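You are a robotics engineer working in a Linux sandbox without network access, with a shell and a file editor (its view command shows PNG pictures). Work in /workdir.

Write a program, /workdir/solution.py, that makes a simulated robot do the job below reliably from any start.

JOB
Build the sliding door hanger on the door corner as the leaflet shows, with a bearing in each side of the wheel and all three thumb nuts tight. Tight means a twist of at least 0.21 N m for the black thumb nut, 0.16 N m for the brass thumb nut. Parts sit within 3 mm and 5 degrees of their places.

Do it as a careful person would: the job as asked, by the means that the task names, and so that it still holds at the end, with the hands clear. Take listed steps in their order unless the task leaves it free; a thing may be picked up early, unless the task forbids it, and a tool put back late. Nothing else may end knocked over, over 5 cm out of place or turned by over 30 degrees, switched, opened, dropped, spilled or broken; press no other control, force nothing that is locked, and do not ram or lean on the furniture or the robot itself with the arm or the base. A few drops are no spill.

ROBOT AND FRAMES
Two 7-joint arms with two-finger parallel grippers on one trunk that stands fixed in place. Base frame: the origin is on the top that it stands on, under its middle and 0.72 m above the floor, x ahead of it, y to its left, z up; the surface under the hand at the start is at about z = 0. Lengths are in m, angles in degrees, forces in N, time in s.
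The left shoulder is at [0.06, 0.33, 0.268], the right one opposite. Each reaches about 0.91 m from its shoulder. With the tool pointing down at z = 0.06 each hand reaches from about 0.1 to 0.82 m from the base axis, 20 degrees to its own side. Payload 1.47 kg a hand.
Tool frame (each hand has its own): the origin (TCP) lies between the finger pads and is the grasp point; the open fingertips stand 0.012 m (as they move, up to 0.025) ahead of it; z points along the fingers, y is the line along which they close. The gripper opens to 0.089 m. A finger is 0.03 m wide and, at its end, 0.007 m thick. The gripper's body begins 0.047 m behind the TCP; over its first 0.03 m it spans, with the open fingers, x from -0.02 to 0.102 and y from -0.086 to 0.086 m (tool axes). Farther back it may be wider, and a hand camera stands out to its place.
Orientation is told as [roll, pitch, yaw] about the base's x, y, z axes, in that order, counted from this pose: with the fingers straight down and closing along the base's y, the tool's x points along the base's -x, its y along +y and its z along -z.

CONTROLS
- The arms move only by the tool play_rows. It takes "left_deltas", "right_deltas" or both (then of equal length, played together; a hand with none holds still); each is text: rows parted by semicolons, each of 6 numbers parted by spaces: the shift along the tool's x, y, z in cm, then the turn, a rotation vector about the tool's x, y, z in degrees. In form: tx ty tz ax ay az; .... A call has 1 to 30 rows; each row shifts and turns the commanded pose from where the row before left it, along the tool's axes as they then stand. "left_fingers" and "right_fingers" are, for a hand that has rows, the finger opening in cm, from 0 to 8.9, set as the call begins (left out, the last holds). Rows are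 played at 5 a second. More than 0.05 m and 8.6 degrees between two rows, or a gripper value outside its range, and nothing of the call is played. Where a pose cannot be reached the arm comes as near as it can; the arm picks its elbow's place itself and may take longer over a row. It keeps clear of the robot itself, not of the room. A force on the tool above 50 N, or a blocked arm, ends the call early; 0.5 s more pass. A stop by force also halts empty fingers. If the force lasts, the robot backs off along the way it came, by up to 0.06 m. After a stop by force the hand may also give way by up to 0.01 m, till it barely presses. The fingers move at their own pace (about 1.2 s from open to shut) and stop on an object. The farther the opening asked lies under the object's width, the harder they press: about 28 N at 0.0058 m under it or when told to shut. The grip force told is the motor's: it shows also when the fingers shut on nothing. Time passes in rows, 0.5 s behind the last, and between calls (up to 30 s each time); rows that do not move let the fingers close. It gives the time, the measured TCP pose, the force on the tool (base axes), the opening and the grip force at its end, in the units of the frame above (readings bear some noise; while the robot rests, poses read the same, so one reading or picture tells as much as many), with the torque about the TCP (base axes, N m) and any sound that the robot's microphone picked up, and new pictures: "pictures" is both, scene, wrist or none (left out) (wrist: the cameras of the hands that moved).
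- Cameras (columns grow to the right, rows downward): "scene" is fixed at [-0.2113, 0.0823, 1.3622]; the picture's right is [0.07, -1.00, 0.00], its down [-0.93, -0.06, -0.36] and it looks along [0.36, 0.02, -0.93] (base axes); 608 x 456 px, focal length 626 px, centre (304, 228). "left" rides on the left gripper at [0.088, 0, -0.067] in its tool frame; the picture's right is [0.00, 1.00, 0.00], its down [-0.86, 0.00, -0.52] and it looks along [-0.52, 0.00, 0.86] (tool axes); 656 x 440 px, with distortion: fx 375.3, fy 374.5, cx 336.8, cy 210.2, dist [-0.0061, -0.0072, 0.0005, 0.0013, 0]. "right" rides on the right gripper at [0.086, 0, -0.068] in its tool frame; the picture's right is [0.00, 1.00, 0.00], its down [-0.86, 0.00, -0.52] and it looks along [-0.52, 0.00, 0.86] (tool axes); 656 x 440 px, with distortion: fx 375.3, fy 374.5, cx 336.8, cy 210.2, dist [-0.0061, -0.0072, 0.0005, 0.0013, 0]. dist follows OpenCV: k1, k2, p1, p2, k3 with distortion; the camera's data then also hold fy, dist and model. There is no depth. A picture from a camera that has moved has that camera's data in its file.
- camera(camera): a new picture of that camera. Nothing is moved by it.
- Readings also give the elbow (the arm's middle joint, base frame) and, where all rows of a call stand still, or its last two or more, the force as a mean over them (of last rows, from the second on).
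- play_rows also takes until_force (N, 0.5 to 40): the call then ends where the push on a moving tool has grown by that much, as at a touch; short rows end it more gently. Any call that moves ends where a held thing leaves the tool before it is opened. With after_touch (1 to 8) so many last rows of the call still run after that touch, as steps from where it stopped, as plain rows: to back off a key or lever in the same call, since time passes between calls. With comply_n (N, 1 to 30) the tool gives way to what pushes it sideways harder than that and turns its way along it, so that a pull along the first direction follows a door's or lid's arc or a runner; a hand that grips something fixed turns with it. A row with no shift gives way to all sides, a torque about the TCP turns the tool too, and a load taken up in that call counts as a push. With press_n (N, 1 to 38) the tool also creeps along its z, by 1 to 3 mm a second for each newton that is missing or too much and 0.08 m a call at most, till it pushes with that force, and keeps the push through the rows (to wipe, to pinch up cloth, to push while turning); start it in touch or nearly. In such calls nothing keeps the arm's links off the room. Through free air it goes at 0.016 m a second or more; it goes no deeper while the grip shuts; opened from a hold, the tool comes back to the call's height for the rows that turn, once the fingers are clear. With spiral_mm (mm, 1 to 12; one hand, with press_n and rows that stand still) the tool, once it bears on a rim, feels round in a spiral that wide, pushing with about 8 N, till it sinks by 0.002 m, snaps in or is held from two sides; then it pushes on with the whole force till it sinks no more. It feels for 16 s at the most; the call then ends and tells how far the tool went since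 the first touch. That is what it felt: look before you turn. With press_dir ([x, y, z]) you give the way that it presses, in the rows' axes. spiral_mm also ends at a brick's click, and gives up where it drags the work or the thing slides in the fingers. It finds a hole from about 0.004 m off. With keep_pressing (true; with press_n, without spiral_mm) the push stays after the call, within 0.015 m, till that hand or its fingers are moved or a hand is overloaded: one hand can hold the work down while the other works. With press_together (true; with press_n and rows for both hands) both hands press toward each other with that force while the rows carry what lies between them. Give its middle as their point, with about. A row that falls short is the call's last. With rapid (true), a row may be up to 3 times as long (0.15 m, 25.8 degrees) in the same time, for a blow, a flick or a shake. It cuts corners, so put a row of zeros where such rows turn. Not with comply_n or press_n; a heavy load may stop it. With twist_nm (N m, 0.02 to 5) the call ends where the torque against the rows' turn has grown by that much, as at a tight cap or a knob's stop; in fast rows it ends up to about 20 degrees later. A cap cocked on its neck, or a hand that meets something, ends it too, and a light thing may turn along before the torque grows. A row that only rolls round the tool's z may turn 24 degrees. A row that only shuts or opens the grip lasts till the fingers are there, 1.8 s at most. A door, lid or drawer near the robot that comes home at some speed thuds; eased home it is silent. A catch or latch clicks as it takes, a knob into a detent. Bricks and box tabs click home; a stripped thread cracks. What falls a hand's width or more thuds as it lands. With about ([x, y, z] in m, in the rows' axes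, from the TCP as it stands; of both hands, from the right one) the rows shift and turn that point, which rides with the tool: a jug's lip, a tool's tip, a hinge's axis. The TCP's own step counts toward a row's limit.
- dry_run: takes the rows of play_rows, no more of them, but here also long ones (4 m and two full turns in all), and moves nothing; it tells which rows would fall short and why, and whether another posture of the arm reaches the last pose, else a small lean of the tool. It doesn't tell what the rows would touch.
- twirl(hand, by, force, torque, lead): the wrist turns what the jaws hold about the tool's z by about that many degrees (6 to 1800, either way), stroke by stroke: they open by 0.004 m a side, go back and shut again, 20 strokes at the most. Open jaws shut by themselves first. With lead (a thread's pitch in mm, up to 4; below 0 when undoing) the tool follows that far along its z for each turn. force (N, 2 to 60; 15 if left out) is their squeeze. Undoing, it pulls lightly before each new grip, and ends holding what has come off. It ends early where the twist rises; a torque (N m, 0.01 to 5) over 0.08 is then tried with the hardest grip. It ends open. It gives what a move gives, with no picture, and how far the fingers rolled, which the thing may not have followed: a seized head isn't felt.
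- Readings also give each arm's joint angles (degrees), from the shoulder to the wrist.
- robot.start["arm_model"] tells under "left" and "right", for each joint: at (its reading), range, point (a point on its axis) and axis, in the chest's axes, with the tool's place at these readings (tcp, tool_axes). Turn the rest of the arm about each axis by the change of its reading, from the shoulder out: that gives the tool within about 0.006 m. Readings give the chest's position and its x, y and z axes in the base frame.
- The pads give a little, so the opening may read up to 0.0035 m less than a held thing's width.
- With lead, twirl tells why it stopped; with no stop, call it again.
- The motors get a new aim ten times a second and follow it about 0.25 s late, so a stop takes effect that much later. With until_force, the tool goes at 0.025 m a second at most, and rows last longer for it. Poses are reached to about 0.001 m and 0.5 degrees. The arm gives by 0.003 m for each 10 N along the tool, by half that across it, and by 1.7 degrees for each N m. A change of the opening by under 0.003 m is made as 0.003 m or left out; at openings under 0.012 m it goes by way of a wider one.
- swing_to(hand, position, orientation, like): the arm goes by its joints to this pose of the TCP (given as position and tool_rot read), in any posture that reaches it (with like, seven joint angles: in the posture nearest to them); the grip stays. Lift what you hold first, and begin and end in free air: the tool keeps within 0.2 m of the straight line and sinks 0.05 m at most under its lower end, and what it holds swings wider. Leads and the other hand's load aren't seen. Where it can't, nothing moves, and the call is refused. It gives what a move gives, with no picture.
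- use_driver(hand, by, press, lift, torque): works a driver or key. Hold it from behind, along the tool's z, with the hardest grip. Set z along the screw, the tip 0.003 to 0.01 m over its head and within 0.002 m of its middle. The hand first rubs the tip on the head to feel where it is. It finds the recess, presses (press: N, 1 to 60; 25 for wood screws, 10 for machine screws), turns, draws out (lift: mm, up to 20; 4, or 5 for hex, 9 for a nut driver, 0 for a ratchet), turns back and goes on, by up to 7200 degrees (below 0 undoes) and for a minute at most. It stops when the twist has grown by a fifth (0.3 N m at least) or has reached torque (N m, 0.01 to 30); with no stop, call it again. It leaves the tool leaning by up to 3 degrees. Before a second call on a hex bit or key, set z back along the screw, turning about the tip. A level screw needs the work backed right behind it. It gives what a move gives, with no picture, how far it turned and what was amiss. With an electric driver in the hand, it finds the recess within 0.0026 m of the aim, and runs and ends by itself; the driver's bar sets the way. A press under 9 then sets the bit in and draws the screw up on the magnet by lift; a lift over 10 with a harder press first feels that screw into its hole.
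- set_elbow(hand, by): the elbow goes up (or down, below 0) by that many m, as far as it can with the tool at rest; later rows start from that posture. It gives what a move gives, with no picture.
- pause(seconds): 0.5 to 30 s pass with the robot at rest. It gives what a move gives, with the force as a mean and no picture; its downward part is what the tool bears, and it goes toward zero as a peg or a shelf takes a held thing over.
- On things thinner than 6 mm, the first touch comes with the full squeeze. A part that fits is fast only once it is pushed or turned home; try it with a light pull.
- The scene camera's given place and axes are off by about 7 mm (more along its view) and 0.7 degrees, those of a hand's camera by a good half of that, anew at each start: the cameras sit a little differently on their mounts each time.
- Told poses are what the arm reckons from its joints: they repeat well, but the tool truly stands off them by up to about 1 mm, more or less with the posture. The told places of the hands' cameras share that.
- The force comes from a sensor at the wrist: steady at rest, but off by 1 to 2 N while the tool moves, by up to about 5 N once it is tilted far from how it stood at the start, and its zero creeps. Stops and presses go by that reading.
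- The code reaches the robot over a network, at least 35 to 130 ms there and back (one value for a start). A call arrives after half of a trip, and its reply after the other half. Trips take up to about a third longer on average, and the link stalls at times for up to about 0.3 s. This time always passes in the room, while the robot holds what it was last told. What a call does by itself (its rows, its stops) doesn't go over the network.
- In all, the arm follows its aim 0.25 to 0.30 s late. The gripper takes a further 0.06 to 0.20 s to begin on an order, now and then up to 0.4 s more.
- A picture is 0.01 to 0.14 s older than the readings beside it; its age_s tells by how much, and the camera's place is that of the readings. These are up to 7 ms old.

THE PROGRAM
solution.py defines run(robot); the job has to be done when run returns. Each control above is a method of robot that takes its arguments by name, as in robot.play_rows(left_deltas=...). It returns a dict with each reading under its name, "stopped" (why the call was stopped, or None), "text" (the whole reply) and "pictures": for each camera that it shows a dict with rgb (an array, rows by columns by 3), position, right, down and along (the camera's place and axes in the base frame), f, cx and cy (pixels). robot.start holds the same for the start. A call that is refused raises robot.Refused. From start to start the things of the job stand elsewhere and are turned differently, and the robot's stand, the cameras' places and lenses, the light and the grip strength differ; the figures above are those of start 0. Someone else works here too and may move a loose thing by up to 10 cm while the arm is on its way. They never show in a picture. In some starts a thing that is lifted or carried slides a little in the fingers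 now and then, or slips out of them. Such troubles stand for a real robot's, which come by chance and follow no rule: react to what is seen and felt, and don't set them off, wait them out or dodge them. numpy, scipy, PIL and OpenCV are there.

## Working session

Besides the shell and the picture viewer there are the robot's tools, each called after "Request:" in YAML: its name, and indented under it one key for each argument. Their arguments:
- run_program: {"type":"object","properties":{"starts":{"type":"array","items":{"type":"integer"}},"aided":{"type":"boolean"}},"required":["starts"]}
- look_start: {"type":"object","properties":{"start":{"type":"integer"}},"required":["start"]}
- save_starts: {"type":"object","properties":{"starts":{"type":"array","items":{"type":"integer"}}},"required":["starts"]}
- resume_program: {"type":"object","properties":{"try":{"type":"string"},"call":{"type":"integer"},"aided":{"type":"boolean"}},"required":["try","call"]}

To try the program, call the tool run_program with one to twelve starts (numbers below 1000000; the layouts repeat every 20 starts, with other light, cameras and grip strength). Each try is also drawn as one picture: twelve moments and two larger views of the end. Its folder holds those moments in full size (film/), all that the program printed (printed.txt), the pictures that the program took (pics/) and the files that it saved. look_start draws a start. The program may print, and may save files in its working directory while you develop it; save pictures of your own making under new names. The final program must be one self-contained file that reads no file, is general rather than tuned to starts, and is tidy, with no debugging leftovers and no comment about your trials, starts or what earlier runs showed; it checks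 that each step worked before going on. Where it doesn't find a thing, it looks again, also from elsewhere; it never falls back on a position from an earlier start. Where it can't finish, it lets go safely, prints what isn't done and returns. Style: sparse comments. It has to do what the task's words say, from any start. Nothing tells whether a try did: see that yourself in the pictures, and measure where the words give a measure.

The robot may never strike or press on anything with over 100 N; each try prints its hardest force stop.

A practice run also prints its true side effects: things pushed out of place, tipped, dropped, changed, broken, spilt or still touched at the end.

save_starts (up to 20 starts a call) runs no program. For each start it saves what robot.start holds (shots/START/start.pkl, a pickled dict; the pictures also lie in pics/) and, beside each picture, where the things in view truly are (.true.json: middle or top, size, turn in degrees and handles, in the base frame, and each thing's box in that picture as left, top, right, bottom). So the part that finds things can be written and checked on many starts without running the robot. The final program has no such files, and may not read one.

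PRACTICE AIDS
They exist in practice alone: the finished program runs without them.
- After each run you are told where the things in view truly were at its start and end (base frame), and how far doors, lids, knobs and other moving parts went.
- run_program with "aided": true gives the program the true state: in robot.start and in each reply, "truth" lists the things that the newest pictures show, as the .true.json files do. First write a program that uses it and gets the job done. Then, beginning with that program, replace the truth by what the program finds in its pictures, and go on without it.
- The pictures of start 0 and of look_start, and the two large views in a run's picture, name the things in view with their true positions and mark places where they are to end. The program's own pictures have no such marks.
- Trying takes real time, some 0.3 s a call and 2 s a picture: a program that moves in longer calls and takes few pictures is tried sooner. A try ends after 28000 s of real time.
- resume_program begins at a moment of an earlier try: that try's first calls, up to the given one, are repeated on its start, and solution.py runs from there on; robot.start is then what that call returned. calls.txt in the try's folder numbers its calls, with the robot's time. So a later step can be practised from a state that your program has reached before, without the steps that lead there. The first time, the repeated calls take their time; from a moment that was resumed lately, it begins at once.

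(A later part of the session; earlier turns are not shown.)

```bash
cd /workdir && sed -n 298,340p src/50_job.py; cat src/30_find.py
```

```text
            above = pose @ level(0, 0, -0.09)
            if arm.reaches(self.route(above, grasp.opening) + arm.line(above, pose) + [pose.shifted(UP * 0.008)]):
                DEV.log("grasp", part.kind.name, part.pose.at, arm.side, grasp.yaw, grasp.lean, grasp.shift, grasp.opening, "cost", _, list(misses.values()))  #D
                return grasp
            misses[arm] += 1
        if not self.drag_clear(part):
            part.score *= 0.85
            self.park()
        raise Setback("no hand could grip it where it lay")

    def drag_clear(self, part):
        """Press on a part that is hemmed in and slide it into the open; tells whether a hand could get at it."""
        terrain, fingers, top = self.terrain(part), hand_points(0.0, 0.0), 2 * part.pose.at[2] - part.floor
        slide, options = terrain.way_out(part), []
        for yaw, shift in product(range(0, 360, 10), (0.0, -0.007, 0.007)):
            pose = hand_pose(np.r_[part.pose.at[:2], top + tip_length(0.0)], yaw) @ level(shift, 0, 0)
            leeway = min(terrain.leeway(pose.shifted(share * slide)(fingers)) for share in (0, 0.5, 1))
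            cost = 3000 * abs(shift) + 5000 * abs(pose.axes[:, 0] @ slide)
            options += [(cost + 0.06 / leeway + self.strain(arm, pose), arm, pose)
                        for arm in self.arms if leeway and arm.may_reach(pose)]
        for _, arm, pose in sorted(options, key=lambda option: option[0])[:8]:
            self.engage(arm)
            above = pose.shifted(UP * 0.008)
            if arm.reaches(self.route(above, 0.0) + [pose.shifted(slide)]):
                self.last_place = part.pose.at + slide
                self.travel(above, 0.0)
                self.loose.remove(part)
                if arm.feel(pose.shifted(UP * (part.floor - top)), 3):
                    arm.play(arm.line(arm.pose, arm.pose.shifted(slide), 0.003), press_n=7)
                return True
        return False

    def strain(self, arm, pose):
        reach, *_, wrist = arm.polar(pose)
        crowding = max(0, 0.26 - arm.from_other_shoulder(pose)) + 2 * max(0, 0.17 - arm.wrist_distance(pose))
        return 12 * ((wrist - 180) / 150) ** 2 + 100 * max(0, reach - 0.5) + 600 * crowding + 4 * (arm is not self.arm)

    def pick(self, part, step):
        kind, grasp = part.kind, self.choose_grasp(part, step)
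        bite = fitting_bite(part, grasp.lean, step.bite)
        arm, first_yaw, top = self.arm, part.pose.yaw, 2 * (part.pose.at[2] - part.floor) - bite

        def aim(back):
# ---- Finding the things

SURE, CLEAR, DOUBTFUL = 0.55, 0.46, 0.33


def learn_cast(views):
    """Take the table top as neutral."""
    grid = Map(0.1, 0.62, -0.62, 0.62, 0.01).xy.reshape(-1, 2)
    samples = []
    for view in views:
        pixels = view.project(np.c_[grid, np.zeros(len(grid))])
        seen = (view.sample(view.usable, pixels, False) > 0) & (view.sample(view.image, pixels)[:, 1] > 80)
        samples.append(view.sample(np.dstack(view.chroma()), pixels)[seen])
    samples = np.vstack(samples)
    views[0].eye.cast += np.median(samples[samples.sum(1) < np.median(samples.sum(1))], axis=0)


def find_fixture(views):
    """A rough pose of the fixture, from its wooden board."""
    table = Map(cell=0.004)
    x0, x1, y0, y1 = BOARD
    score, middle = table.find_bar(table.blend(views, "wood", 0.025), np.array([x1 - x0, y1 - y0]) / 2, 0.016,
                                   range(-40, 41, 2))
    return middle @ level(-(x0 + x1) / 2, -(y0 + y1) / 2, 0)


def calibrate(views, fixture):
    """Fit the fixture and this camera's seat together."""
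    for view in views:
        view.fixture = fixture
    return fit(views, FIXTURE_EDGES, fixture, [0.01, 0.01, 0, 0, 0, 0.03], (14, 12, 10, 8, 6, 5, 4, 3, 2, 2, 1.5),
               eye_slack=[0.004, 0.004, 0.008] + [0.008] * 3 + [0.004])


def find_leaflet(views, fixture):
    rows, whole = leaflet_edges(rows_only=True), leaflet_edges()
    near = fixture.at[0] + BOARD[1]
    guesses = [scan(views, rows, level(near + 0.15, y, 0, yaw), lattice(0.145, 0.003, 0.1, 0.1))
               for y in (-0.2, 0.0, 0.2) for yaw in np.arange(-21, 22, 1.5)]
    guesses.sort(key=lambda guess: -guess[0])
    guesses = [scan(views, whole, pose, lattice(0.004, 0.002, 0.2, 0.002) @ pose.axes.T) for _, pose in guesses[:6]]
    pose = fit(views, whole, max(guesses, key=lambda guess: guess[0])[1], [0.01, 0.01, 0, 0, 0, 0.03])
    return pose, support(views, whole, pose)[0]


def leaflet_corners(leaflet):
    slope = np.tan(np.radians(LEAFLET_LEAN))
    return leaflet([(x, y, z) for y in (-LEAFLET_HALF, LEAFLET_HALF)
                    for x, z in ((0, 0), (LEAFLET_DEPTH, 0), (LEAFLET_TOP * slope, LEAFLET_TOP))])


@dataclass(eq=False)
class Part:
    kind: Kind
    pose: Pose
    score: float

    @property
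    def floor(self):
        """The height of what it rests on."""
        low = self.pose(self.kind.edges[:, :3])[:, 2].min()
        if self.kind is STRAP:
            low = self.pose.at[2] - STRAP.height / 2 - STRAP.radius * abs(self.pose.axes[2, 0])
        tops = (0.0, TRAY_TOP, BOARD_TOP, PANEL_TOP, DOOR_TOP, DOOR_TOP + STRAP.height)
        top = max(top for top in tops if top < max(0.0, low) + (0.002 if self.pose.tilt < 8 else 0.004))
        return top if low < top + 0.0015 else low

    def turned_over(self):
        """The pose in which a nut's head shows the same outline, with the collar on the other side."""
        offset = (self.kind.height - self.kind.rim) * (self.pose.tilt > 8)
        return self.pose @ Pose(UP * offset, turn("x", 180))

    def covers(self, points, margin):
        if self.kind is STRAP:
            return within(self.pose.inverse()(points), (-0.02, 0.02, -0.1225, 0.1225), margin)
        radius = 0.01 + 0.025 * (self.pose.tilt > 20) if self.kind is BOLT else self.kind.radius
        return np.linalg.norm((points - self.pose.at)[..., :2], axis=-1) < radius + margin


def facing(view, pose):
    """How many pixels a millimetre on the top face spans at the least; below 0 if the underside shows."""
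    sight_line = view.camera.at - pose.at
    return 0.001 * view.lens[0, 0] * (sight_line @ pose.axes[:, 2]) / (sight_line @ sight_line)


def outline(view, kind, pose, grow):
    """Points round the part's outline as this view sees it, moved outward by grow."""
    if kind is STRAP:
        return pose(path(box(-0.02 - grow, 0.02 + grow, -0.1225 - grow, 0.1225 + grow), 0.0, 0.02)[:, :3])
    if kind is BOLT:
        return pose(UP * np.linspace(-0.027, 0.027, 19)[:, None])
    if kind is BEARING:
        return pose(ring(0.0092 if grow < 0 else 0.014, np.sign(facing(view, pose)) * kind.height / 2)[:, :3])
    points, outward = pose(kind.edges[:, :3]), ring(1.0, 0.0)[:, :3]
    return points[np.argmax(view.project(points) @ outward[:, :2].T, axis=0)] + grow * outward @ view.camera.axes.T


def colour_share(views, colour, kind, pose, grow, if_unseen=0.0):
    total, count = 2.0 * 255 * if_unseen, 2.0
    for view in views:
        spots = outline(view, kind, pose, grow)
        pixels = view.project(spots)
        seen = (view.sample(view.usable, pixels, False) > 0) & ~view.behind_fixture(spots)
        weight = np.clip(4 * abs(facing(view, pose)) - 2, 0, 1) if kind is BEARING else 1.0
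        shares = view.sample(view.colour(colour), pixels)
        if colour == "black" and grow > 0:  # a shadow is dark too, but less so than the part
            own = view.sample(view.image, view.project(outline(view, kind, pose, -grow)))
            shares = shares * (view.sample(view.image, pixels).mean(1) < 1.8 * np.median(own))
        total += weight * shares[seen].sum()
        count += weight * seen.sum()
    return total / 255 / count


def colour_match(views, kind, pose):
    """How well the part's colour fills its outline and ends there."""
    if kind.colour == "steel":
        steel, black = (colour_share(views, colour, kind, pose, -0.002) for colour in ("steel", "black"))
        red = colour_share(views, "red", kind, pose, -0.001)
        return min(1.0, 4 * steel) * min(1.0, (3 if kind is BOLT else 2) * (1 - black)) * (1 - red) ** 2
    full = 0.8 if pose.tilt < 50 else 0.6
    inside = min(1.0, colour_share(views, kind.colour, kind, pose, -0.006 if kind is STRAP else -0.002, 0.45) / full)
    if kind is STRAP or (kind.colour == "black" and pose.at[2] > BOARD_TOP + WHEEL.height):
        return inside
    return inside * (1 - colour_share(views, kind.colour, kind, pose, 0.003)) ** 2


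def settle(views, kind, pose, slack, reaches=(2.5, 2, 1.5), frame=np.eye(3)):
    pose = fit(views, kind.edges, pose, slack, reaches, frame)
    return Part(kind, pose, support(views, kind.edges, pose)[0])


def weighed(views, part):
    """The part with its score lowered for a wrong colour and for being barely or only partly in view."""
    model, pose = part.kind.edges, part.pose
    counts = np.array([(support([view], model, pose)[1], len(view.visible(model, pose)[0])) for view in views])
    in_view = min(1.0, counts[:, 0].sum() / 70) * min(1.0, (counts[:, 0] / (0.8 * counts[:, 1] + 1)).max()) ** 2
    return Part(part.kind, pose, part.score * in_view * colour_match(views, part.kind, pose))


def surest(parts):
    """Of the parts that claim the same place, the surest."""
    kept = []
    for part in sorted(parts, key=lambda part: -part.score):
        if part.score > DOUBTFUL and not any(other.covers(part.pose.at, 0.004) for other in kept):
            kept.append(part)
    return kept


def floors(kind, point, fixture):
    """The heights on which a part may stand at this place."""
    local = fixture.inverse()(point)
    heights = [] if within(local, BOARD, -0.012) else list(kind.stands_on)
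    if within(local, BOARD, 0.008) and not within(local, DOOR, -0.012):
        heights.append(BOARD_TOP)
    if within(local, DOOR, 0.012):
        heights += [PANEL_TOP, DOOR_TOP, DOOR_TOP + STRAP.height]
    if 0.012 < np.hypot(*local[:2]) < WHEEL.radius + 0.005:
        heights.append(WHEEL_TOP)
    return heights


def best_views(views, point, count):
    def worth(view):
        seen = view.sample(view.usable, view.project(point + lattice(0.015, 0.015)), False).mean()
        return seen * (1 - view.behind_fixture(point[None])[0]) / np.linalg.norm(view.camera.at - point)
    return [view for view in sorted(views, key=worth, reverse=True)[:count] if worth(view) > 0]


def blobs(views, colour, table):
    """Places where something compact shows this colour."""
    found = []
    for z in (0.008, 0.023, 0.058):
        image = table.blend(views, colour, z)
        for radius in {"black": (0.014, 0.029), "brass": (0.015,)}.get(colour, (0.011,)):
            distance = np.linalg.norm(table.kernel(radius + 0.014), axis=2)
            inside, around = distance <= radius, (distance > radius + 0.004) & (distance < radius + 0.014)
            score = cv2.filter2D(image, -1, (inside / inside.sum() - around / around.sum()).astype(np.float32))
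            peaks = (score >= cv2.dilate(score, np.ones((11, 11)))) & (score > {"red": 0.015, "steel": 0.12}.get(colour, 0.25))
            found += [(value, np.r_[xy, z]) for value, xy in zip(score[peaks], table.xy[peaks])]
    kept = []
    for _, point in sorted(found, key=lambda item: -item[0]):
        if all(np.linalg.norm(point[:2] - other[:2]) > 0.014 for other in kept):
            kept.append(point)
    return kept


def standing(views, kind, point, fixture):
    step = 0.0006 + 0.003 * min(np.linalg.norm(view.camera.at - point) for view in views)
    turns = [turn("z", yaw) for yaw in ((0, 20, 40) if kind is BOLT else (0,))] + [turn("x", 180)] * (kind in NUTS)
    guesses = [scan(views, kind.edges, Pose(np.r_[point[:2], floor + kind.height / 2], axes), lattice(0.016, step))
               for floor in floors(kind, point, fixture) for axes in turns]
    pose = max(guesses, key=lambda guess: guess[0])[1]
    flat = settle(views, kind, pose, [0.003, 0.003, 0.0005, 0, 0, 0.3 if kind is BOLT else 0])
    if flat.score < 0.4:
        return flat
    leaning = settle(views, kind, flat.pose, [0.003] * 3 + [0.2, 0.2, 0], (4, 4, 3, 2.5, 2, 1.5))
    return leaning if leaning.pose.tilt > 8 and leaning.score > flat.score + 0.08 else flat


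def tipped(views, kind, point, fixture):
    """The part lying, leaning or on its edge: a coarse search over all attitudes, then a fine one round the best."""
    tilts = (94,) if kind is BOLT else (15, 30, 45, 65, 90) + (115, 135, 155) * (kind in NUTS)
    step, reach = (10, 0.03) if kind is BOLT else (30, 0.012)
    guesses = []
    for floor in {min(floors(kind, point, fixture)), max(floors(kind, point, fixture))}:
        for axes in (turn("zyz", (30, tilt, heading)) for tilt in tilts for heading in range(0, 360, step)):
            pose = Pose(np.r_[point[:2], floor - (kind.edges[:, :3] @ axes[2]).min()], axes)
            guesses.append(scan(views[:3], kind.edges, pose, lattice(reach, 0.003), 2.5))
    parts, nearby = [], np.vstack([lattice(0.004, 0.001) + UP * rise for rise in (-0.002, 0, 0.002)])
    for _, rough in sorted(guesses, key=lambda guess: -guess[0])[:5]:
        fine = [scan(views, kind.edges, Pose(rough.at, turn("z", share * step) @ rough.axes), nearby)
                for share in (-0.4, -0.2, 0, 0.2, 0.4)]
        pose = max(fine, key=lambda guess: guess[0])[1]
        parts.append(settle(views, kind, pose, [0.003] * 3 + [0.2] * 3, (4, 3, 2.5, 2, 1.5)))
    return max(parts, key=lambda part: part.score)


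def sight(view, part):
    """The part as one close view shows it, near where it is thought to be."""
    kind, lean = part.kind, 0.05 if part.pose.tilt > 8 else 0.0
    if kind is STRAP:
        return settle([view], kind, part.pose, [0.003, 0.003, 0.0005, 0.01, 0.01, 0.03], (6, 4, 2.5, 1.5, 1.5))

    def best_of(poses):
        guesses = [scan([view], kind.edges, pose, lattice(0.005, 0.0004)) for pose in poses]
        slack = [0.002, 0.002, 0.0003, lean, lean, 0.1 if kind is BOLT else lean]
        return settle([view], kind, max(guesses, key=lambda guess: guess[0])[1], slack)
    seen = best_of([part.pose @ level(0, 0, 0, yaw) for yaw in (range(-25, 35, 5) if kind is BOLT else (0,))])
    other = best_of([part.turned_over()]) if kind in NUTS else seen
    return other if other.score > seen.score + 0.06 else seen


def in_hand(view, held):
    """The held part's pose in the tool's frame; it may have sunk along the pads or turned between them."""
    kind, tool = held.kind, view.tool
    pose, roll = tool @ held.pose, 0.05 if kind is BOLT else 0.001

    def refit(guess, across, along, turned):
        return settle([view], kind, guess, [across, 0.0001, along, 0, turned, roll], (3, 2.5, 2, 1.5), tool.axes)
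    sunk = scan([view], kind.edges, pose, -UP * np.arange(0, 0.02, 0.0003)[:, None])[1]
    seen = refit(pose, 0.0005, 0.0001, 0.002)
    for other in (refit(sunk, 0.0002, 0.001, 0.002), refit(pose, 0.001, 0.0005, 0.1)):
        if other.score > 1.25 * seen.score + 0.05:
            seen = other
    return Part(kind, tool.inverse() @ seen.pose, seen.score)


def on_post(view, kind, expected):
    """The part at its place, scored by its outer rims alone, since the post would pass for its bore."""
    pose, rims = fit([view], kind.edges, expected, [0.0005, 0.0005, 0.002, 0, 0, 0], (5, 3, 2, 1.5)), kind.edges
    if kind not in (BOLT, STRAP):
        rims = rims[np.hypot(rims[:, 0], rims[:, 1]) > 0.7 * kind.radius]
    coloured = kind is not BEARING or colour_share([view], kind.colour, kind, pose, -0.002) > 0.3
    return Part(kind, pose, coloured * support([view], rims, pose)[0])


def stands_upright(view, bolt):
    """Whether the upper end of the axle bolt shows where it belongs."""
    shank = BOLT.edges[BOLT.edges[:, 2] > 0.012]
    return support([view], shank, fit([view], shank, bolt, [0.0005] * 3 + [0] * 3, (3, 2, 1.5)))[0] > 0.36


def find_strap(views, table):
    parts = []
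    for floor in (REST_TOP, DOOR_TOP):
        _, middle = table.find_bar(table.blend(views, "black", floor + 0.003), (0.02, 0.1225), 0.012, range(0, 180, 3))
        near = best_views(views, middle.at + UP * floor, 6)
        for flip in (0, 180) if near else ():
            pose = middle @ level(0, 0, floor + STRAP.height / 2, flip)
            part = settle(near, STRAP, pose, [0.005, 0.005, 0.005, 0.05, 0.05, 0.1], (9, 7, 5, 3, 2, 1.5))
            middle_hole = support(near, STRAP.edges[-32:-16], part.pose)[0]
            parts.append(weighed(near, Part(STRAP, part.pose, part.score * (0.8 + 0.2 * middle_hole))))
    return sorted(parts, key=lambda part: -part.score)[:1]


def find_parts(views, table, fixture, wanted, tipped_kind=None):
    """All that looks like a part of the wanted kinds, the surest first; one kind may also be sought tipped over."""
    parts = find_strap(views, table) if STRAP in wanted else []
    for colour in ("black", "brass", "red", "steel"):
        kinds = [kind for kind in KINDS if kind in wanted and kind.colour == colour and kind is not STRAP]
        points = [point for point in blobs(views, colour, table) if within(fixture.inverse()(point), BENCH)]
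        for point in points[:40]:
            if near := best_views(views, point, 5):
                found = [weighed(near, standing(near, kind, point, fixture)) for kind in kinds]
                if tipped_kind in kinds and all(part.score < SURE for part in found):
                    found.append(weighed(near, tipped(near, tipped_kind, point, fixture)))
                parts += found
    return surest(parts)
```

```bash
cd /workdir && cat src/00_head.py src/10_shapes.py src/20_view.py
```

```text
"""Builds the sliding door hanger on the door corner, guided by the two wrist cameras."""
from dataclasses import dataclass, replace
from itertools import product

import cv2
import numpy as np
from scipy.spatial.transform import Rotation

UP = np.array([0.0, 0.0, 1.0])
FINGERS_DOWN = np.diag([-1.0, 1.0, -1.0])
SHOULDER = {"right": np.array([0.06, -0.33, 0.268]), "left": np.array([0.06, 0.33, 0.268])}
PLINTHS, PLINTH_RADIUS = (SHOULDER["right"][:2], SHOULDER["left"][:2], (0.0, 0.0)), 0.066

# The fixture's frame: origin under the hex pocket, x across the board, y toward the door.
BOARD_TOP, DOOR_TOP, POST_TOP, POCKET_FLOOR, WHEEL_TOP = 0.018, 0.053, 0.073, 0.013, 0.0425
BOARD = (-0.070, 0.125, -0.065, 0.275)
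DOOR, PANEL, PANEL_TOP = (-0.050, 0.120, 0.075, 0.265), (0.050, 0.120, 0.175, 0.265), 0.041
BENCH, WALL = (-0.45, 0.29, -0.525, 0.745), 0.43
POSTS = (0.0, 0.115, 0.195)
SCREWS = ((-0.056, -0.051), (0.112, -0.051), (0.111, 0.053), (-0.057, 0.257))
LEAFLET_LEAN, LEAFLET_HALF, LEAFLET_TOP, LEAFLET_DEPTH = 28.0, 0.21, 0.265, 0.195
TRAY_TOP, PEG_SEAT, REST_TOP = 0.012, 0.0228, 0.018


def turn(axis, degrees):
    return Rotation.from_euler(axis, degrees, degrees=True).as_matrix()


def spin(vector):
    return Rotation.from_rotvec(vector).as_matrix()


def wrap(angle, period=360.0):
    return (angle + period / 2) % period - period / 2


def bearing_of(vector):
    return float(np.degrees(np.arctan2(vector[1], vector[0])))


def within(points, bounds, margin=0.0):
    x, y = np.asarray(points)[..., 0], np.asarray(points)[..., 1]
    return (x > bounds[0] - margin) & (x < bounds[1] + margin) & (y > bounds[2] - margin) & (y < bounds[3] + margin)


def tip_length(opening):
    """How far the fingertips stand ahead of the TCP."""
    return float(np.interp(opening, [0, 0.012, 0.026, 0.035, 0.05, 0.07, 0.089],
                           [0.0245, 0.0252, 0.0251, 0.0247, 0.0228, 0.0186, 0.0123]))


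@dataclass
class Pose:
    at: np.ndarray
    axes: np.ndarray

    def __call__(self, points):
        return np.asarray(points) @ self.axes.T + self.at

    def __matmul__(self, other):
        return Pose(self(other.at), self.axes @ other.axes)

    def inverse(self):
        return Pose(-self.axes.T @ self.at, self.axes.T)

    def shifted(self, by):
        return Pose(self.at + by, self.axes)

    @property
    def yaw(self):
        return bearing_of(self.axes[:, 1]) - 90.0

    @property
    def tilt(self):
        return float(np.degrees(np.arccos(min(1.0, abs(self.axes[2, 2])))))


def level(x, y, z, yaw=0.0):
    return Pose(np.array([x, y, z], float), turn("z", yaw))


# ---- Edge models: rows of point, tangent, surface normal and a flag

OUTLINE, FROM_BELOW = 1.0, -1.0  # edges that show only as a round wall's outline, or only with the underside


def edges(points, tangents, normals, flag=0.0):
    return np.c_[points, np.broadcast_to(tangents, points.shape),
                 np.broadcast_to(normals, points.shape), np.full(len(points), flag)]


def ring(radius, z, count=24, foot=False, centre=(0.0, 0.0)):
    angle = np.arange(count) * 2 * np.pi / count
    out = np.c_[np.cos(angle), np.sin(angle), np.zeros(count)]
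    return edges(out * radius + [*centre, z], np.cross(UP, out), out if foot else UP)


def wall(radius, heights):
    rows = np.vstack([ring(radius, z, 24, foot=True) for z in heights])
    return edges(rows[:, :3], UP, rows[:, 6:9], OUTLINE)


def path(corners, z, spacing, foot=False):
    """Straight edges along corners that run anticlockwise round a body."""
    rows = []
    for a, b in zip(corners, corners[1:]):
        a, b = np.r_[a, z], np.r_[b, z]
        length = np.linalg.norm(b - a)
        count = max(2, round(length / spacing))
        share = (np.arange(count)[:, None] + 0.5) / count
        along = (b - a) / length
        rows.append(edges(a + share * (b - a), along, np.cross(along, UP) if foot else UP))
    return np.vstack(rows)


def box(x0, x1, y0, y1):
    return [(x0, y0), (x1, y0), (x1, y1), (x0, y1), (x0, y0)]


def hexagon(across_flats):
    angle = np.radians(np.arange(7) * 60 + 60)
    return list(np.c_[np.cos(angle), np.sin(angle)] * across_flats / np.sqrt(3))


def fixture_edges():
    (x0, x1, y0, y1), (inner_x, _, inner_y, _) = DOOR, PANEL
    frame = [(x0, y0), (x1, y0), (x1, inner_y), (inner_x, inner_y), (inner_x, y1), (x0, y1), (x0, y0)]
    return np.vstack([path(box(*BOARD), BOARD_TOP, 0.012), path(box(*BOARD), 0.0, 0.024, foot=True),
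                      path(frame, DOOR_TOP, 0.012), path(hexagon(0.0178), BOARD_TOP, 0.003)]
                     + [ring(0.004, BOARD_TOP, 10, centre=screw) for screw in SCREWS]
                     + [ring(0.0036, POST_TOP, 10, centre=(0, y)) for y in POSTS[1:]])


def bolt_edges():
    shoulder, foot = hexagon(0.0165), hexagon(0.017)
    from_below = np.vstack([path(shoulder, -0.0241, 0.005, foot=True), ring(0.0046, 0.0305, 10, foot=True)])
    from_below[:, 9] = FROM_BELOW
    return np.vstack([path(shoulder, -0.0241, 0.0025), path(foot, -0.0305, 0.0025, foot=True), from_below,
                      wall(0.005, np.linspace(-0.018, 0.027, 14)), ring(0.0046, 0.0305, 14)])


def strap_edges():
    outline = box(-0.02, 0.02, -0.1225, 0.1225)
    return np.vstack([path(outline, 0.0025, 0.008), path(outline, -0.0025, 0.008, foot=True)]
                     + [ring(r, 0.0025, 16, centre=(0, y - 0.0975)) for r, y in zip((0.0055, 0.0045, 0.0045), POSTS)])


def leaflet_edges(rows_only=False):
    """The sheet's rim and printed panels, in a frame on the middle of its lower edge."""
    lines = [[(s, -0.2), (s, 0.2)] for s in (0.0, 0.0985, 0.187)]
    if not rows_only:
        lines += [[(0, y), (0.2, y)] for y in (-LEAFLET_HALF, 0.0995, LEAFLET_HALF)]
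        lines += [[(0.1, y), (0.2, y)] for y in (-0.0015, -0.1025)] + [box(0.0125, 0.0835, -0.1865, -0.0675)]
    flat = np.vstack([path(line, 0.0, 0.03 if rows_only else 0.012) for line in lines])
    raised = turn("y", LEAFLET_LEAN - 90).T
    return edges(flat[:, :3] @ raised, flat[:, 3:6] @ raised, UP @ raised)


@dataclass(eq=False)
class Kind:
    """A sort of part; its frame lies in its middle, with z along its bore or shank."""
    name: str
    colour: str
    radius: float
    height: float
    rim: float
    edges: np.ndarray
    stands_on: tuple = (0.0, TRAY_TOP)


def disc(name, colour, radius, height, rim, face_rings, **more):
    """A round part whose full width reaches down from its top by rim."""
    top = np.vstack([ring(r, height / 2, 28 if r > 0.007 else 14) for r in face_rings])
    underside, top_from_aside = top * [1, 1, -1, 1, 1, 1, 1, 1, -1, 1], ring(radius, height / 2, 28, True)
    underside[:28, 2], top_from_aside[:, 9] = height / 2 - rim, FROM_BELOW
    rows = np.vstack([top, ring(radius, height / 2 - rim, 28, True), underside, top_from_aside])
    return Kind(name, colour, radius, height, rim, rows, **more)


def washer(colour, radius, bore):
    """A thin disc, through which the lower rim of its bore shows."""
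    kind = disc(f"{colour} washer", colour, radius, 0.003, 0.003, (radius, bore), stands_on=(PEG_SEAT, 0.0, TRAY_TOP))
    kind.edges = np.vstack([kind.edges, ring(bore, -0.0015, 14, foot=True) * [1, 1, 1, 1, 1, 1, -1, -1, 1, 1]])
    return kind


def thumb_nut(colour, radius, bore, collar):
    """A knurled head with a collar under it."""
    kind = disc(f"{colour} thumb nut", colour, radius, 0.012, 0.0083, (radius, bore))
    kind.edges = np.vstack([kind.edges, ring(collar, -0.006, 18) * [1, 1, 1, 1, 1, 1, 1, 1, -1, 1]])
    return kind


BOLT = Kind("axle bolt", "steel", 0.005, 0.061, 0.061, bolt_edges())
BEARING = disc("bearing", "red", 0.013, 0.008, 0.0073, (0.01235, 0.0107, 0.0077, 0.00565))
WHEEL = disc("wheel", "black", 0.029, 0.022, 0.0205, (0.0286, 0.0142))
SPACER = disc("spacer", "steel", 0.009, 0.010, 0.009, (0.0086, 0.0056))
STRAP = Kind("strap", "black", 0.020, 0.005, 0.005, strap_edges(), (REST_TOP, 0.0))
BLACK_WASHER, BRASS_WASHER = washer("black", 0.01285, 0.0046), washer("brass", 0.01485, 0.0056)
NUTS = BLACK_NUT, BRASS_NUT = thumb_nut("black", 0.014, 0.0045, 0.0087), thumb_nut("brass", 0.016, 0.0055, 0.0105)
KINDS = (BOLT, BEARING, WHEEL, SPACER, STRAP, BLACK_WASHER, BRASS_WASHER, BLACK_NUT, BRASS_NUT)
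FIXTURE_EDGES = fixture_edges()


# ---- Pictures and model fitting


class Eye:
    """What is learnt about one wrist camera: its told place on the tool, the error of that, zoom and colour cast."""

    def __init__(self, mount):
        self.mount = mount
        self.error = level(0, 0, 0)
        self.zoom = 1.0
        self.cast = np.zeros(2)


def told_place(picture):
    u, _, vt = np.linalg.svd(np.array([picture["right"], picture["down"], picture["along"]]).T)
    return Pose(np.array(picture["position"], float), u @ vt)


class View:
    def __init__(self, picture, eye, opening, fixture=None):
        self.eye, self.opening, self.fixture, self.told = eye, opening, fixture, told_place(picture)
        self.told_lens = np.array([[picture["f"], 0, picture["cx"]],
                                   [0, picture.get("fy", picture["f"]), picture["cy"]], [0, 0, 1.0]])
        self.size = picture["rgb"].shape[1::-1]
        maps = cv2.initUndistortRectifyMap(self.told_lens, np.array(picture.get("dist", np.zeros(5))), None,
                                           self.told_lens, self.size, cv2.CV_32FC1)
        straight = cv2.remap(picture["rgb"], *maps, cv2.INTER_CUBIC, borderMode=cv2.BORDER_REPLICATE)
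        self.image = cv2.GaussianBlur(straight.astype(np.float32), (0, 0), 0.7)
        self.mask_fingers(0.004 if fixture is None else 0.001)

    @property
    def tool(self):
        return self.told @ self.eye.mount.inverse()

    @property
    def camera(self):
        return self.told @ self.eye.error

    @property
    def lens(self):
        return self.told_lens * [self.eye.zoom, self.eye.zoom, 1]

    def project(self, points):
        q = self.camera.inverse()(points) @ self.lens.T
        return q[..., :2] / np.maximum(q[..., 2:], 1e-3)

    def mask(self, corners):
        hull = cv2.convexHull(np.clip(self.project(corners), -20000, 20000).astype(np.int32))
        cv2.fillConvexPoly(self.usable, hull, 0)

    def mask_fingers(self, margin):
        self.cache = {}
        self.usable = np.zeros(self.size[::-1], np.uint8)
        self.usable[4:-4, 4:-4] = 1
        tip = tip_length(self.opening)
        for side in (-1, 1):
            self.mask(self.tool([(x, side * (self.opening / 2 + y), z)
                                 for x in (-0.015 - margin, 0.015 + margin)
                                 for y, z in ((-margin, tip + margin), (0.009 + margin, tip + margin),
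                                              (-margin, tip - 0.06), (0.022 + margin, tip - 0.06))]))

    def behind_fixture(self, points):
        hidden, eye = np.zeros(len(points), bool), self.camera.at
        for bounds, top, depth in ((DOOR, DOOR_TOP, 0.014), (BOARD, BOARD_TOP, 0.006)) if self.fixture else ():
            crossing = eye + (points - eye) * (eye[2] - top) / np.maximum(eye[2] - points[:, 2:], 1e-3)
            hidden |= (points[:, 2] < top - depth) & within(self.fixture.inverse()(crossing), bounds)
        return hidden

    def sample(self, image, pixels, smooth=True):
        grid = pixels.reshape(-1, pixels.shape[-2], 2).astype(np.float32)
        values = cv2.remap(image, grid, None, cv2.INTER_LINEAR if smooth else cv2.INTER_NEAREST)
        return values.reshape(pixels.shape[:-1] + image.shape[2:])

    def visible(self, model, pose):
        """The model's edge points that face this camera, with their pixels and the pixel directions across them."""
        points, tangents, normals = pose(model[:, :3]), model[:, 3:6] @ pose.axes.T, model[:, 6:9] @ pose.axes.T
        sight, is_outline = self.camera.at - points, model[:, 9] == OUTLINE
        keep = ((model[:, 9] != FROM_BELOW) | (sight @ pose.axes[:, 2] < 0)) & ~self.behind_fixture(points)
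        sight -= is_outline[:, None] * tangents * (sight * tangents).sum(1, keepdims=True)
        facing = (sight * normals).sum(1) / np.linalg.norm(sight, axis=1)
        keep &= np.where(is_outline, np.abs(facing) < 0.131, facing > 0.03)
        points, tangents = points[keep], tangents[keep]
        pixels = self.project(points)
        along = self.project(points + 1e-4 * tangents) - pixels
        along /= np.linalg.norm(along, axis=1, keepdims=True) + 1e-12
        return points, pixels, along[:, ::-1] * [1, -1]

    def nearest_edges(self, model, pose, reach):
        """Model points in view, the edge pixel found across each, that direction and the edge's contrast."""
        points, pixels, across = self.visible(model, pose)
        keep = self.sample(self.usable, pixels, False) > 0 if len(points) else []
        points, pixels, across = points[keep], pixels[keep], across[keep]
        if not len(points):
            return points, pixels, across, np.zeros(0)
        steps = np.arange(-reach - 1, reach + 1.01, 0.5)
        line = pixels[:, None] + across[:, None] * steps[:, None]
        along = across[:, None, ::-1] * [1, -1]
        profile = sum(self.sample(self.image, line + k * along) for k in (-1, 0, 1)) / 3
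        slope = np.linalg.norm(profile[:, 2:] - profile[:, :-2], axis=2)
        steps = steps[1:-1]
        before, here, after = slope[:, :-2], slope[:, 1:-1], slope[:, 2:]
        contrast = here / (profile[:, 2:-2].mean(2) + 25) * ((here >= before) & (here > after))
        best = np.argmax(np.sqrt(contrast) * np.exp(-0.7 * (steps[1:-1] / reach) ** 2), 1)
        pick = np.arange(len(points)), best
        bend = np.minimum(before[pick] - 2 * here[pick] + after[pick], -1e-6)
        offset = steps[best + 1] + 0.5 * np.clip(0.5 * (before[pick] - after[pick]) / bend, -1, 1)
        return points, pixels + across * offset[:, None], across, contrast[pick]

    def edge_field(self, blur):
        """Edge direction as a doubled angle, scaled by a saturating contrast."""
        if blur not in self.cache:
            log = np.log(self.image + 25)
            gx, gy = (cv2.Sobel(log, cv2.CV_32F, *order, scale=1 / 8) for order in ((1, 0), (0, 1)))
            field = np.dstack([(gx * gx - gy * gy).sum(2), (2 * gx * gy).sum(2)])
            field /= (gx * gx + gy * gy).sum(2)[..., None] + 0.05 ** 2
            self.cache[blur] = cv2.GaussianBlur(field * self.usable[..., None], (0, 0), blur)
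        return self.cache[blur]

    def chroma(self):
        log = np.log(self.image + 8)
        return log[..., 0] - log[..., 1] - self.eye.cast[0], log[..., 1] - log[..., 2] - self.eye.cast[1]

    def colour(self, name):
        """How much each pixel looks like the named material, from 0 to 1."""
        if name not in self.cache:
            def ramp(value, low, high):
                return np.clip((value - low) / (high - low), 0, 1)
            red, yellow = self.chroma()
            light = self.image.max(2)
            black = ramp(light / np.percentile(light[self.usable > 0], 75), 0.62, 0.42) * ramp(red + yellow, 0.3, 0.15)
            wood = ramp(red + yellow, 0.08, 0.2)
            ground = cv2.medianBlur(np.clip(light, 0, 255).astype(np.uint8), 61) + 1.0
            maps = {"black": black, "wood": wood, "brass": ramp(yellow + 0.22 * (self.image[..., 1] > 240), 0.36, 0.52),
                    "red": ramp(red - yellow, 0.12, 0.3), "any": np.ones_like(light),
                    "steel": ramp(np.abs(light / ground - 1), 0.1, 0.25) * (1 - wood)}
            self.cache.update({key: np.round(value * 255).astype(np.uint8) for key, value in maps.items()})
        return self.cache[name]


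def fit(views, model, pose, slack, reaches=(4, 2.5, 1.5, 1.5), frame=np.eye(3), eye_slack=None):
    """Move the model onto the picture edges; slack is the play along (m) and about (rad) the frame's axes."""
    slack = np.r_[slack, np.zeros(7) if eye_slack is None else eye_slack]
    moved = np.zeros(13)
    for reach in reaches:
        rows, misses, weights = [], [], []
        for view in views:
            points, found, across, contrast = view.nearest_edges(model, pose, reach)
            camera = view.camera
            q = camera.inverse()(points)
            pull = across * view.lens.diagonal()[:2] / q[:, 2:]
            pull = np.c_[pull, -(pull * q[:, :2]).sum(1) / q[:, 2]]
            world = pull @ camera.axes.T
            rows.append(np.c_[world @ frame, np.cross(points - pose.at, world) @ frame,
                              -pull, -np.cross(q, pull), -pull[:, 2] * q[:, 2]] * slack)
            misses.append(((found - view.project(points)) * across).sum(1))
            weights.append(np.clip((contrast - 0.02) / 0.08, 0, 1))
        rows, misses, weights = np.vstack(rows), np.concatenate(misses), np.concatenate(weights)
        step = np.zeros(13)
        for spread in (1.0, 0.6, 0.35, 0.25, 0.25):
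            trust = weights / (1 + ((misses - rows @ step) / (spread * reach)) ** 2) / 0.6 ** 2
            step = np.linalg.solve(rows.T * trust @ rows + np.eye(13), rows.T @ (trust * misses) - moved)
        moved += step
        step = step * slack
        pose = Pose(pose.at + frame @ step[:3], spin(frame @ step[3:6]) @ pose.axes)
        if eye_slack is not None:
            views[0].eye.error = views[0].eye.error @ Pose(step[6:9], spin(step[9:12]))
            views[0].eye.zoom *= 1 + step[12]
    return pose


def support(views, model, pose):
    """The share of the model's edge points in view that lie on a picture edge, and how many are in view."""
    hits = []
    for view in views:
        points, found, _, contrast = view.nearest_edges(model, pose, 2)
        miss = np.linalg.norm(found - view.project(points), axis=1)
        allowed = np.hypot(0.85, 0.0003 * view.lens[0, 0] / np.linalg.norm(view.camera.at - pose.at))
        hits.append(np.clip((contrast - 0.02) / 0.05, 0, 1) * np.exp(-(miss / allowed) ** 2))
    hits = np.concatenate(hits)
    return hits.sum() / (len(hits) + 5), len(hits)


def lattice(x_reach, x_step, y_reach=None, y_step=None):
    spans = [np.arange(-round(reach / step), round(reach / step) + 1) * step
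             for reach, step in ((x_reach, x_step), (y_reach or x_reach, y_step or x_step))]
    return np.stack(np.meshgrid(*spans, [0.0]), -1).reshape(-1, 3)


def scan(views, model, pose, shifts, blur=1.0):
    """The shifted pose that puts the model on the most edges, with its score."""
    total, count = np.zeros(len(shifts)), 20
    for view in views:
        points, _, across = view.visible(model, pose)
        if len(points):
            field = view.sample(view.edge_field(blur), view.project(shifts[:, None] + points))
            doubled = np.c_[across[:, 0] ** 2 - across[:, 1] ** 2, 2 * across[:, 0] * across[:, 1]]
            total += (field * doubled).sum((1, 2))
            count += len(points)
    return total.max() / count, pose.shifted(shifts[total.argmax()])


class Map:
    """A level grid over part of the table, onto which the views are laid."""

    def __init__(self, x0=-0.06, x1=0.80, y0=-0.76, y1=0.76, cell=0.002):
        self.cell, self.corner = cell, np.array([x0, y0])
        self.xy = np.stack(np.meshgrid(np.arange(x0, x1, cell), np.arange(y0, y1, cell), indexing="ij"), -1)

    def blend(self, views, colour, z):
        total, weight = np.zeros((2, *self.xy.shape[:2]), np.float32)
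        for view in views:
            camera = view.camera
            plane = np.array([[0, self.cell, 0], [self.cell, 0, 0], [*self.corner, z] - camera.at]).T
            warp = view.lens @ camera.axes.T @ plane
            both = cv2.warpPerspective(np.dstack([view.colour(colour), view.usable]), warp, self.xy.shape[1::-1],
                                       flags=cv2.INTER_LINEAR | cv2.WARP_INVERSE_MAP)
            offset = (self.xy - camera.at[:2]).astype(np.float32)
            steep = 1 / (1 + (offset ** 2).sum(2) / (camera.at[2] - z) ** 2)
            ahead = offset @ camera.axes[:2, 2] + (z - camera.at[2]) * camera.axes[2, 2] > 0
            share = both[..., 1] * ahead * np.clip(steep - 0.2, 0, 1) ** 2
            total += share * both[..., 0] / 255
            weight += share
        return total / (weight + 0.01)

    def kernel(self, reach):
        span = np.arange(-round(reach / self.cell), round(reach / self.cell) + 1) * self.cell
        return np.stack(np.meshgrid(span, span, indexing="ij"), -1)

    def find_bar(self, image, half_size, rim, yaws):
        """The best place for a filled rectangle with an empty rim."""
        grid = self.kernel(np.hypot(*half_size) + 1.5 * rim)
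        best = (-1.0, None)
        for yaw in yaws:
            beyond = (np.abs(grid @ turn("z", yaw)[:2, :2]) - half_size).max(2)
            inside, around = beyond <= 0, (beyond > 0) & (beyond < rim)
            score = cv2.filter2D(image, -1, (inside / inside.sum() - around / around.sum()).astype(np.float32))
            if score.max() > best[0]:
                best = (score.max(), level(*self.xy.reshape(-1, 2)[score.argmax()], 0, yaw))
        return best
```

```bash
cd /workdir && cat dev/devlog.py | head -120; cat runs/035_start212/log.txt | cut -c1-170 | awk '$3!="cmd"' | head -20; ls runs/035_start212 | head -30; ls runs/035_start212/pics | head -70 | tr '\n' ' '
```

```text
import pickle, time, traceback
class _Dev:
    names={'axle bolt':'axle bolt','bearing':'ball bearing','wheel':'grooved wheel','spacer':'steel spacer','strap':'hanger strap'}
    def __init__(s): s.f=None; s.n=0; s.clock=0; s.truth=None; s.t0=time.time()
    def wrap(s,robot):
        s.f=open('log.txt','w'); dev=s; s.t1=None
        class W:
            def __getattr__(w,k):
                a=getattr(robot,k)
                if k in('start','Refused'): return a
                def call(**kw):
                    try: r=a(**kw)
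                    finally: dev.n+=1
                    dev.clock=r.get('clock',dev.clock); dev.t1=dev.t1 or time.time()
                    if time.time()-dev.t1>WALL_LIMIT: dev.log('PRINT Stopped: wall limit'); dev.t1=1e18; raise Unfinished('wall limit')
                    if k=='camera': dev.truth=r.get('truth')
                    return r
                return call
        return W()
    def fmt(s,x):
        if isinstance(x,np.ndarray): return '['+' '.join(s.fmt(float(v)) for v in x.ravel())+']'
        if isinstance(x,(float,np.floating)): return '%.4f'%x if abs(x)<1 else '%.1f'%x
        return str(x).replace('\n',' | ')
    def log(s,*a):
        s.f.write('%d %.0f '%(s.n,s.clock)+' '.join(s.fmt(x) for x in a)+'\n'); s.f.flush()
    def picture(s,arm,view,picture):
        view.n=s.n; view.truth=s.truth; view.side=arm.side
        pickle.dump(dict(side=arm.side,opening=view.opening,truth=s.truth,meta={k:v for k,v in picture.items() if k!='rgb'}),open('v%04d.pkl'%s.n,'wb'))
    def command(s,arm,control,a,r):
        if control=='pause': return
        h=arm.side; extra=[l for l in r['text'].split('\n') if not l.startswith(('left_','right_','chest','clock','right joints','left joints','truth'))]
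        s.log(' cmd',h[0],control,{k:(v if not isinstance(v,(str,list)) or k=='hand' else v.count(';')+1) for k,v in a.items() if k!='hand'},arm.pose.at,r[h+'_tool_rot'],'F',r[h+'_force'],'o',r[h+'_opening'],r[h+'_finger_force'],'j',[round(j) for j in r[h+'_joint angles']],'STOP' if r['stopped'] else '',' | '.join(extra)[:400])
    def true(s,part,truth):
        T=[t for t in truth or [] if t['name']==s.names.get(part.kind.name,part.kind.name)]
        if not T: return ''
        t=min(T,key=lambda t:np.linalg.norm(part.pose.at-t['centre']))
        return 'err %s tilt %s'%(np.round((part.pose.at-t['centre'])*1e3,1),t['tilt'])+(' dyaw %.1f'%wrap(part.pose.yaw-t['yaw']-90,60 if part.kind is BOLT else 360) if part.kind in(BOLT,STRAP) else '')
    def fit(s,tag,view,seen,old):
        d=(seen.pose.at-old.pose.at)
        if tag=='held': d=view.tool.axes.T@d
        s.log(tag,seen.kind.name,'v%d'%view.n,'score %.2f'%seen.score,'moved',np.round(d*1e3,1).tolist(),'tilt %.1f'%seen.pose.tilt,s.true(seen,view.truth))
        pickle.dump((tag,seen.kind.name,(seen.pose.at,seen.pose.axes),(old.pose.at,old.pose.axes)),open('f%04d.pkl'%view.n,'wb'))
    def stock(s,job,found,views,near,tk):
        pickle.dump(([v.n for v in views],near,tk and tk.name,len(job.done)),open('k%04d.pkl'%s.n,'wb'))
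        s.log('stock',[(p.kind.name,np.round(p.pose.at,3).tolist(),round(p.pose.tilt),round(float(p.score),2)) for p in found])
    def state(s,job):
        P=lambda p:(p.at,p.axes)
        return dict(arms={a.side:dict(mount=P(a.eye.mount),error=P(a.eye.error),zoom=a.eye.zoom,cast=a.eye.cast,bias=a.bias,fixture=P(a.fixture)) for a in job.arms},fixture=P(job.fixture),leaflet=P(job.leaflet),wood=np.packbits(job.wood),loose=[(p.kind.name,P(p.pose),p.score) for p in job.loose],done=len(job.done),arm=job.arm.side,n=s.n)
    def survey(s,job,views):
        for a in job.arms: s.log('survey',a.side,'fixture',a.fixture.at,'%.2f'%a.fixture.yaw,'eye',a.eye.error.at,'zoom',a.eye.zoom-1,'bias',a.bias,'support',support([v for v in views if v.eye is a.eye],FIXTURE_EDGES,a.fixture)[0])
        s.log('leaflet',job.leaflet.at,job.leaflet.yaw); s.done(job,None)
    def done(s,job,step):
        s.log('DONE',len(job.done),step and step.kind.name,'real %d'%(time.time()-s.t0)); pickle.dump(s.state(job),open('state%02d.pkl'%len(job.done),'wb'))
WALL_LIMIT=1e9
DEV=_Dev()
def print(*a): DEV.log('PRINT',*a)
132 216 PRINT Stopped: the door corner was not found. Not fitted: axle bolt, bearing, wheel, bearing, spacer, strap, brass washer, black washer, black washer, black thumb
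calls.txt
film
film.png
log.txt
pics
printed.txt
solution.py
v0006.pkl
v0008.pkl
v0010.pkl
v0012.pkl
v0014.pkl
v0016.pkl
v0018.pkl
v0020.pkl
v0022.pkl
v0024.pkl
v0026.pkl
v0030.pkl
v0032.pkl
v0034.pkl
v0036.pkl
v0038.pkl
v0040.pkl
v0042.pkl
v0044.pkl
v0046.pkl
v0048.pkl
v0050.pkl
v0052.pkl
000_left.json 000_left.png 000_right.json 000_right.png 000_scene.json 000_scene.png 001_right.json 001_right.png 002_left.json 002_left.png 007_right.json 007_right.png 009_right.json 009_right.png 012_right.json 012_right.png 014_right.json 014_right.png 016_right.json 016_right.png 019_right.json 019_right.png 021_right.json 021_right.png 024_right.json 024_right.png 026_right.json 026_right.png 029_right.json 029_right.png 031_right.json 031_right.png 036_left.json 036_left.png 039_left.json 039_left.png 041_left.json 041_left.png 043_left.json 043_left.png 046_left.json 046_left.png 048_left.json 048_left.png 050_left.json 050_left.png 053_left.json 053_left.png 055_left.json 055_left.png 058_left.json 058_left.png 060_left.json 060_left.png 063_left.json 063_left.png 065_left.json 065_left.png 067_left.json 067_left.png 071_left.json 071_left.png 073_left.json 073_left.png 076_left.json 076_left.png 080_left.json 080_left.png 082_left.json 082_left.png 
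```

```bash
cd /workdir && cat src/40_arm.py | sed -n 1,200p
```

```text
# ---- The arms


class Setback(Exception):
    """Something went wrong that another try may mend."""


def hand_pose(at, yaw, lean=0.0):
    return Pose(np.array(at, float), turn("yz", (lean, yaw)) @ FINGERS_DOWN)


class Arm:
    def __init__(self, robot, side, readings):
        self.robot, self.side, self.readings = robot, side, readings
        self.sign = 1 if side == "left" else -1
        self.bias = np.zeros(3)
        self.fixture, self.fell_short = None, False
        self.sightings = []
        picture = robot.camera(camera=side)["pictures"][side]
        self.eye = Eye(self.pose.inverse() @ told_place(picture))

    def read(self, name):
        return np.array(self.readings[f"{self.side}_{name}"])

    @property
    def pose(self):
        return Pose(self.read("position") + self.bias, turn("xyz", self.read("tool_rot")) @ FINGERS_DOWN)

    @property
    def opening(self):
        return float(self.read("opening"))

    @property
    def is_contorted(self):
        *_, forearm_roll, wrist_bend, _ = self.read("joint angles")
        return self.fell_short or abs(forearm_roll) > 70 or wrist_bend < 0

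    def holds(self, kind):
        return self.read("finger_force") > 8 and -0.0045 < self.opening - 2 * kind.radius < 0.0025

    def look(self):
        picture = self.robot.camera(camera=self.side)["pictures"][self.side]
        view = View(picture, self.eye, self.opening, self.fixture)
        DEV.picture(self, view, picture)  #D
        self.sightings.append((self.pose.shifted(-self.bias), view.told))
        return view

    def learn_mount(self):
        """Tell the constant offset of the position reading from the camera's place on the tool."""
        terms = np.vstack([np.c_[tool.axes, np.eye(3)[:, :2]] for tool, _ in self.sightings])
        offsets = np.concatenate([camera.at - tool.at for tool, camera in self.sightings])
        solution = np.linalg.lstsq(terms, offsets, rcond=None)[0]
        axes = Rotation.from_matrix([tool.axes.T @ camera.axes for tool, camera in self.sightings]).mean()
        self.eye.mount, self.bias = Pose(solution[:3], axes.as_matrix()), np.r_[solution[3:], 0]

    def command(self, control, **arguments):
        """Run a control and tell why it stopped early, if it did."""
        try:
            reply = getattr(self.robot, control)(**arguments)
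        except self.robot.Refused as refusal:
            raise Setback(f"{control} was refused: {refusal}") from refusal
        self.readings.update(reply)
        DEV.command(self, control, arguments, reply)  #D
        return reply["stopped"]

    def rows(self, poses):
        steps = [before.inverse() @ after for before, after in zip([self.pose] + poses, poses)]
        rows = [np.r_[100 * step.at, Rotation.from_matrix(step.axes).as_rotvec(degrees=True)] for step in steps]
        return {f"{self.side}_deltas": ";".join(" ".join(f"{value:.4f}" for value in row) for row in rows)}

    def play(self, poses, opening=None, **options):
        if opening is not None:
            options[f"{self.side}_fingers"] = 100 * float(np.clip(opening, 0, 0.089))
        for first in range(0, len(poses), 30):
            stopped = self.command("play_rows", **self.rows(poses[first:first + 30]), **options)
            if stopped:
                return stopped
        return None

    def set_fingers(self, opening):
        return self.play([self.pose] * 2, opening)

    def polar(self, pose):
        """Reach, azimuth and height about the shoulder; roll, lean and the wrist's turn from that azimuth."""
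        offset = pose.at - SHOULDER[self.side]
        roll, lean, yaw = Rotation.from_matrix(pose.axes @ FINGERS_DOWN).as_euler("xyz", degrees=True)
        azimuth = bearing_of(offset)
        return np.array([np.hypot(*offset[:2]), azimuth, pose.at[2], roll, lean, (yaw - azimuth) % 360])

    def from_polar(self, reach, azimuth, z, roll, lean, wrist):
        return Pose(SHOULDER[self.side] * [1, 1, 0] + turn("z", azimuth) @ [reach, 0, z],
                    turn("xyz", (roll, lean, wrist + azimuth)) @ FINGERS_DOWN)

    def arc(self, start, end):
        """Poses that swing round the shoulder and keep the wrist within its range."""
        a, b = self.polar(start), self.polar(end)
        change = b - a
        length = np.linalg.norm([change[0], np.radians(change[1]) * max(a[0], b[0]), change[2]])
        angle = abs(change[1] + change[5]) + np.hypot(change[3], change[4])
        count = int(max(length / 0.04, angle / 7.5)) + 1
        return [self.from_polar(*(a + change * (k + 1) / count)) for k in range(count)]

    @staticmethod
    def line(start, end, step=0.03, angle_step=7.5):
        rotation = Rotation.from_matrix(end.axes @ start.axes.T).as_rotvec()
        shift = end.at - start.at
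        count = int(max(np.linalg.norm(shift) / step, np.degrees(np.linalg.norm(rotation)) / angle_step)) + 1
        return [Pose(start.at + shift * k / count, spin(rotation * k / count) @ start.axes)
                for k in range(1, count + 1)]

    def may_reach(self, pose):
        return (0.15 < self.wrist_distance(pose) < 0.63 and 16 < self.polar(pose)[5] < 344
                and self.from_other_shoulder(pose) > 0.19)

    def wrist_distance(self, pose):
        to_shoulder = SHOULDER[self.side] - pose([0, 0, -0.247])
        sideways = to_shoulder - pose.axes[:, 2] * (to_shoulder @ pose.axes[:, 2])
        return np.linalg.norm(to_shoulder - 0.076 * sideways / np.linalg.norm(sideways))

    def from_other_shoulder(self, pose):
        return np.linalg.norm((pose.at - SHOULDER[self.side] * [1, -1, 1])[:2])

    def reaches(self, poses):
        """Whether a dry run along these poses keeps up with all of them."""
        stride = len(poses) // 29 + 1
        try:
            reply = self.robot.dry_run(**self.rows(poses[::-stride][::-1]))
        except self.robot.Refused:
            return False
        DEV.log("dry", self.side, poses[-1].at, self.polar(poses[-1])[3:], reply["text"][:110])  #D
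        return "would fall short" not in reply["text"]

    def follow(self, poses, opening=None):
        stopped = self.play(poses + poses[-1:], opening)
        if stopped:
            raise Setback(stopped)
        if np.linalg.norm(self.pose.at - poses[-1].at) > 0.008:
            self.fell_short = True
            raise Setback(f"the {self.side} hand fell short of its aim")

    def move(self, target, step=0.03):
        self.follow(self.line(self.pose, target, step))

    def drawn_in(self, pose):
        """The pose, moved toward the shoulder if the arm would be stretched there."""
        inward = (SHOULDER[self.side] - pose.at) * [1, 1, 0]
        return pose.shifted(inward / np.linalg.norm(inward) * max(0.0, self.wrist_distance(pose) - 0.625))

    def rise(self, height):
        """Draw back along the fingers up to this height."""
        if self.pose.at[2] < height - 0.002:
            back = (height - self.pose.at[2]) / min(-0.5, self.pose.axes[2, 2])
            self.move(self.drawn_in(self.pose @ level(0, 0, back)))

    def steer(self, target, point):
        """The target for a fine move: it leaves a small lean alone, since the joints stick, and aims a tool point."""
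        axes = self.pose.axes
        if axes[:, 2] @ target.axes[:, 2] < np.cos(np.radians(1.0)):
            return target
        axes = turn("z", self.polar(target)[[1, 5]].sum() - self.polar(self.pose)[[1, 5]].sum()) @ axes
        return Pose(target(point) - axes @ point, axes)

    def feel(self, target, force, step=0.001):
        """Move gently until something pushes back; tells whether it did."""
        stopped = self.play(self.line(self.pose, target, step), until_force=force)
        if stopped and "left the tool" in stopped:
            raise Setback(stopped)
        return bool(stopped)

    def ease(self, free_force):
        """Give way until the tool bears no more than it did in free air."""
        for _ in range(5):
            load = self.read("force") - free_force
            if np.linalg.norm(load) < 1.8:
                return
            self.play([self.pose.shifted(np.clip(0.0004 * load, -0.003, 0.003))] * 2)

    def roll_to(self, wrist):
        here = self.polar(self.pose)
        turns = np.linspace(here[5], wrist, int(abs(wrist - here[5]) / 22) + 2)[1:]
        self.follow([self.from_polar(*here[:5], turned) for turned in turns])

    def swing(self, target):
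        """Go by the joints into the plain elbow-up posture."""
        _, azimuth, _, roll, lean, wrist = self.polar(target)
        stopped = self.command("swing_to", hand=self.side, position=list(target.at),
                               orientation=[roll, lean, wrap(wrist + azimuth)],
                               like=[-self.sign * azimuth, 5, 0, 120, 0, 55, self.sign * (wrist - 180)])
        if stopped:
            raise Setback(stopped)
        self.fell_short = False

    @property
    def parking(self):
        return self.from_polar(0.40, self.sign * 35, 0.25, 0, 0, 180)
```

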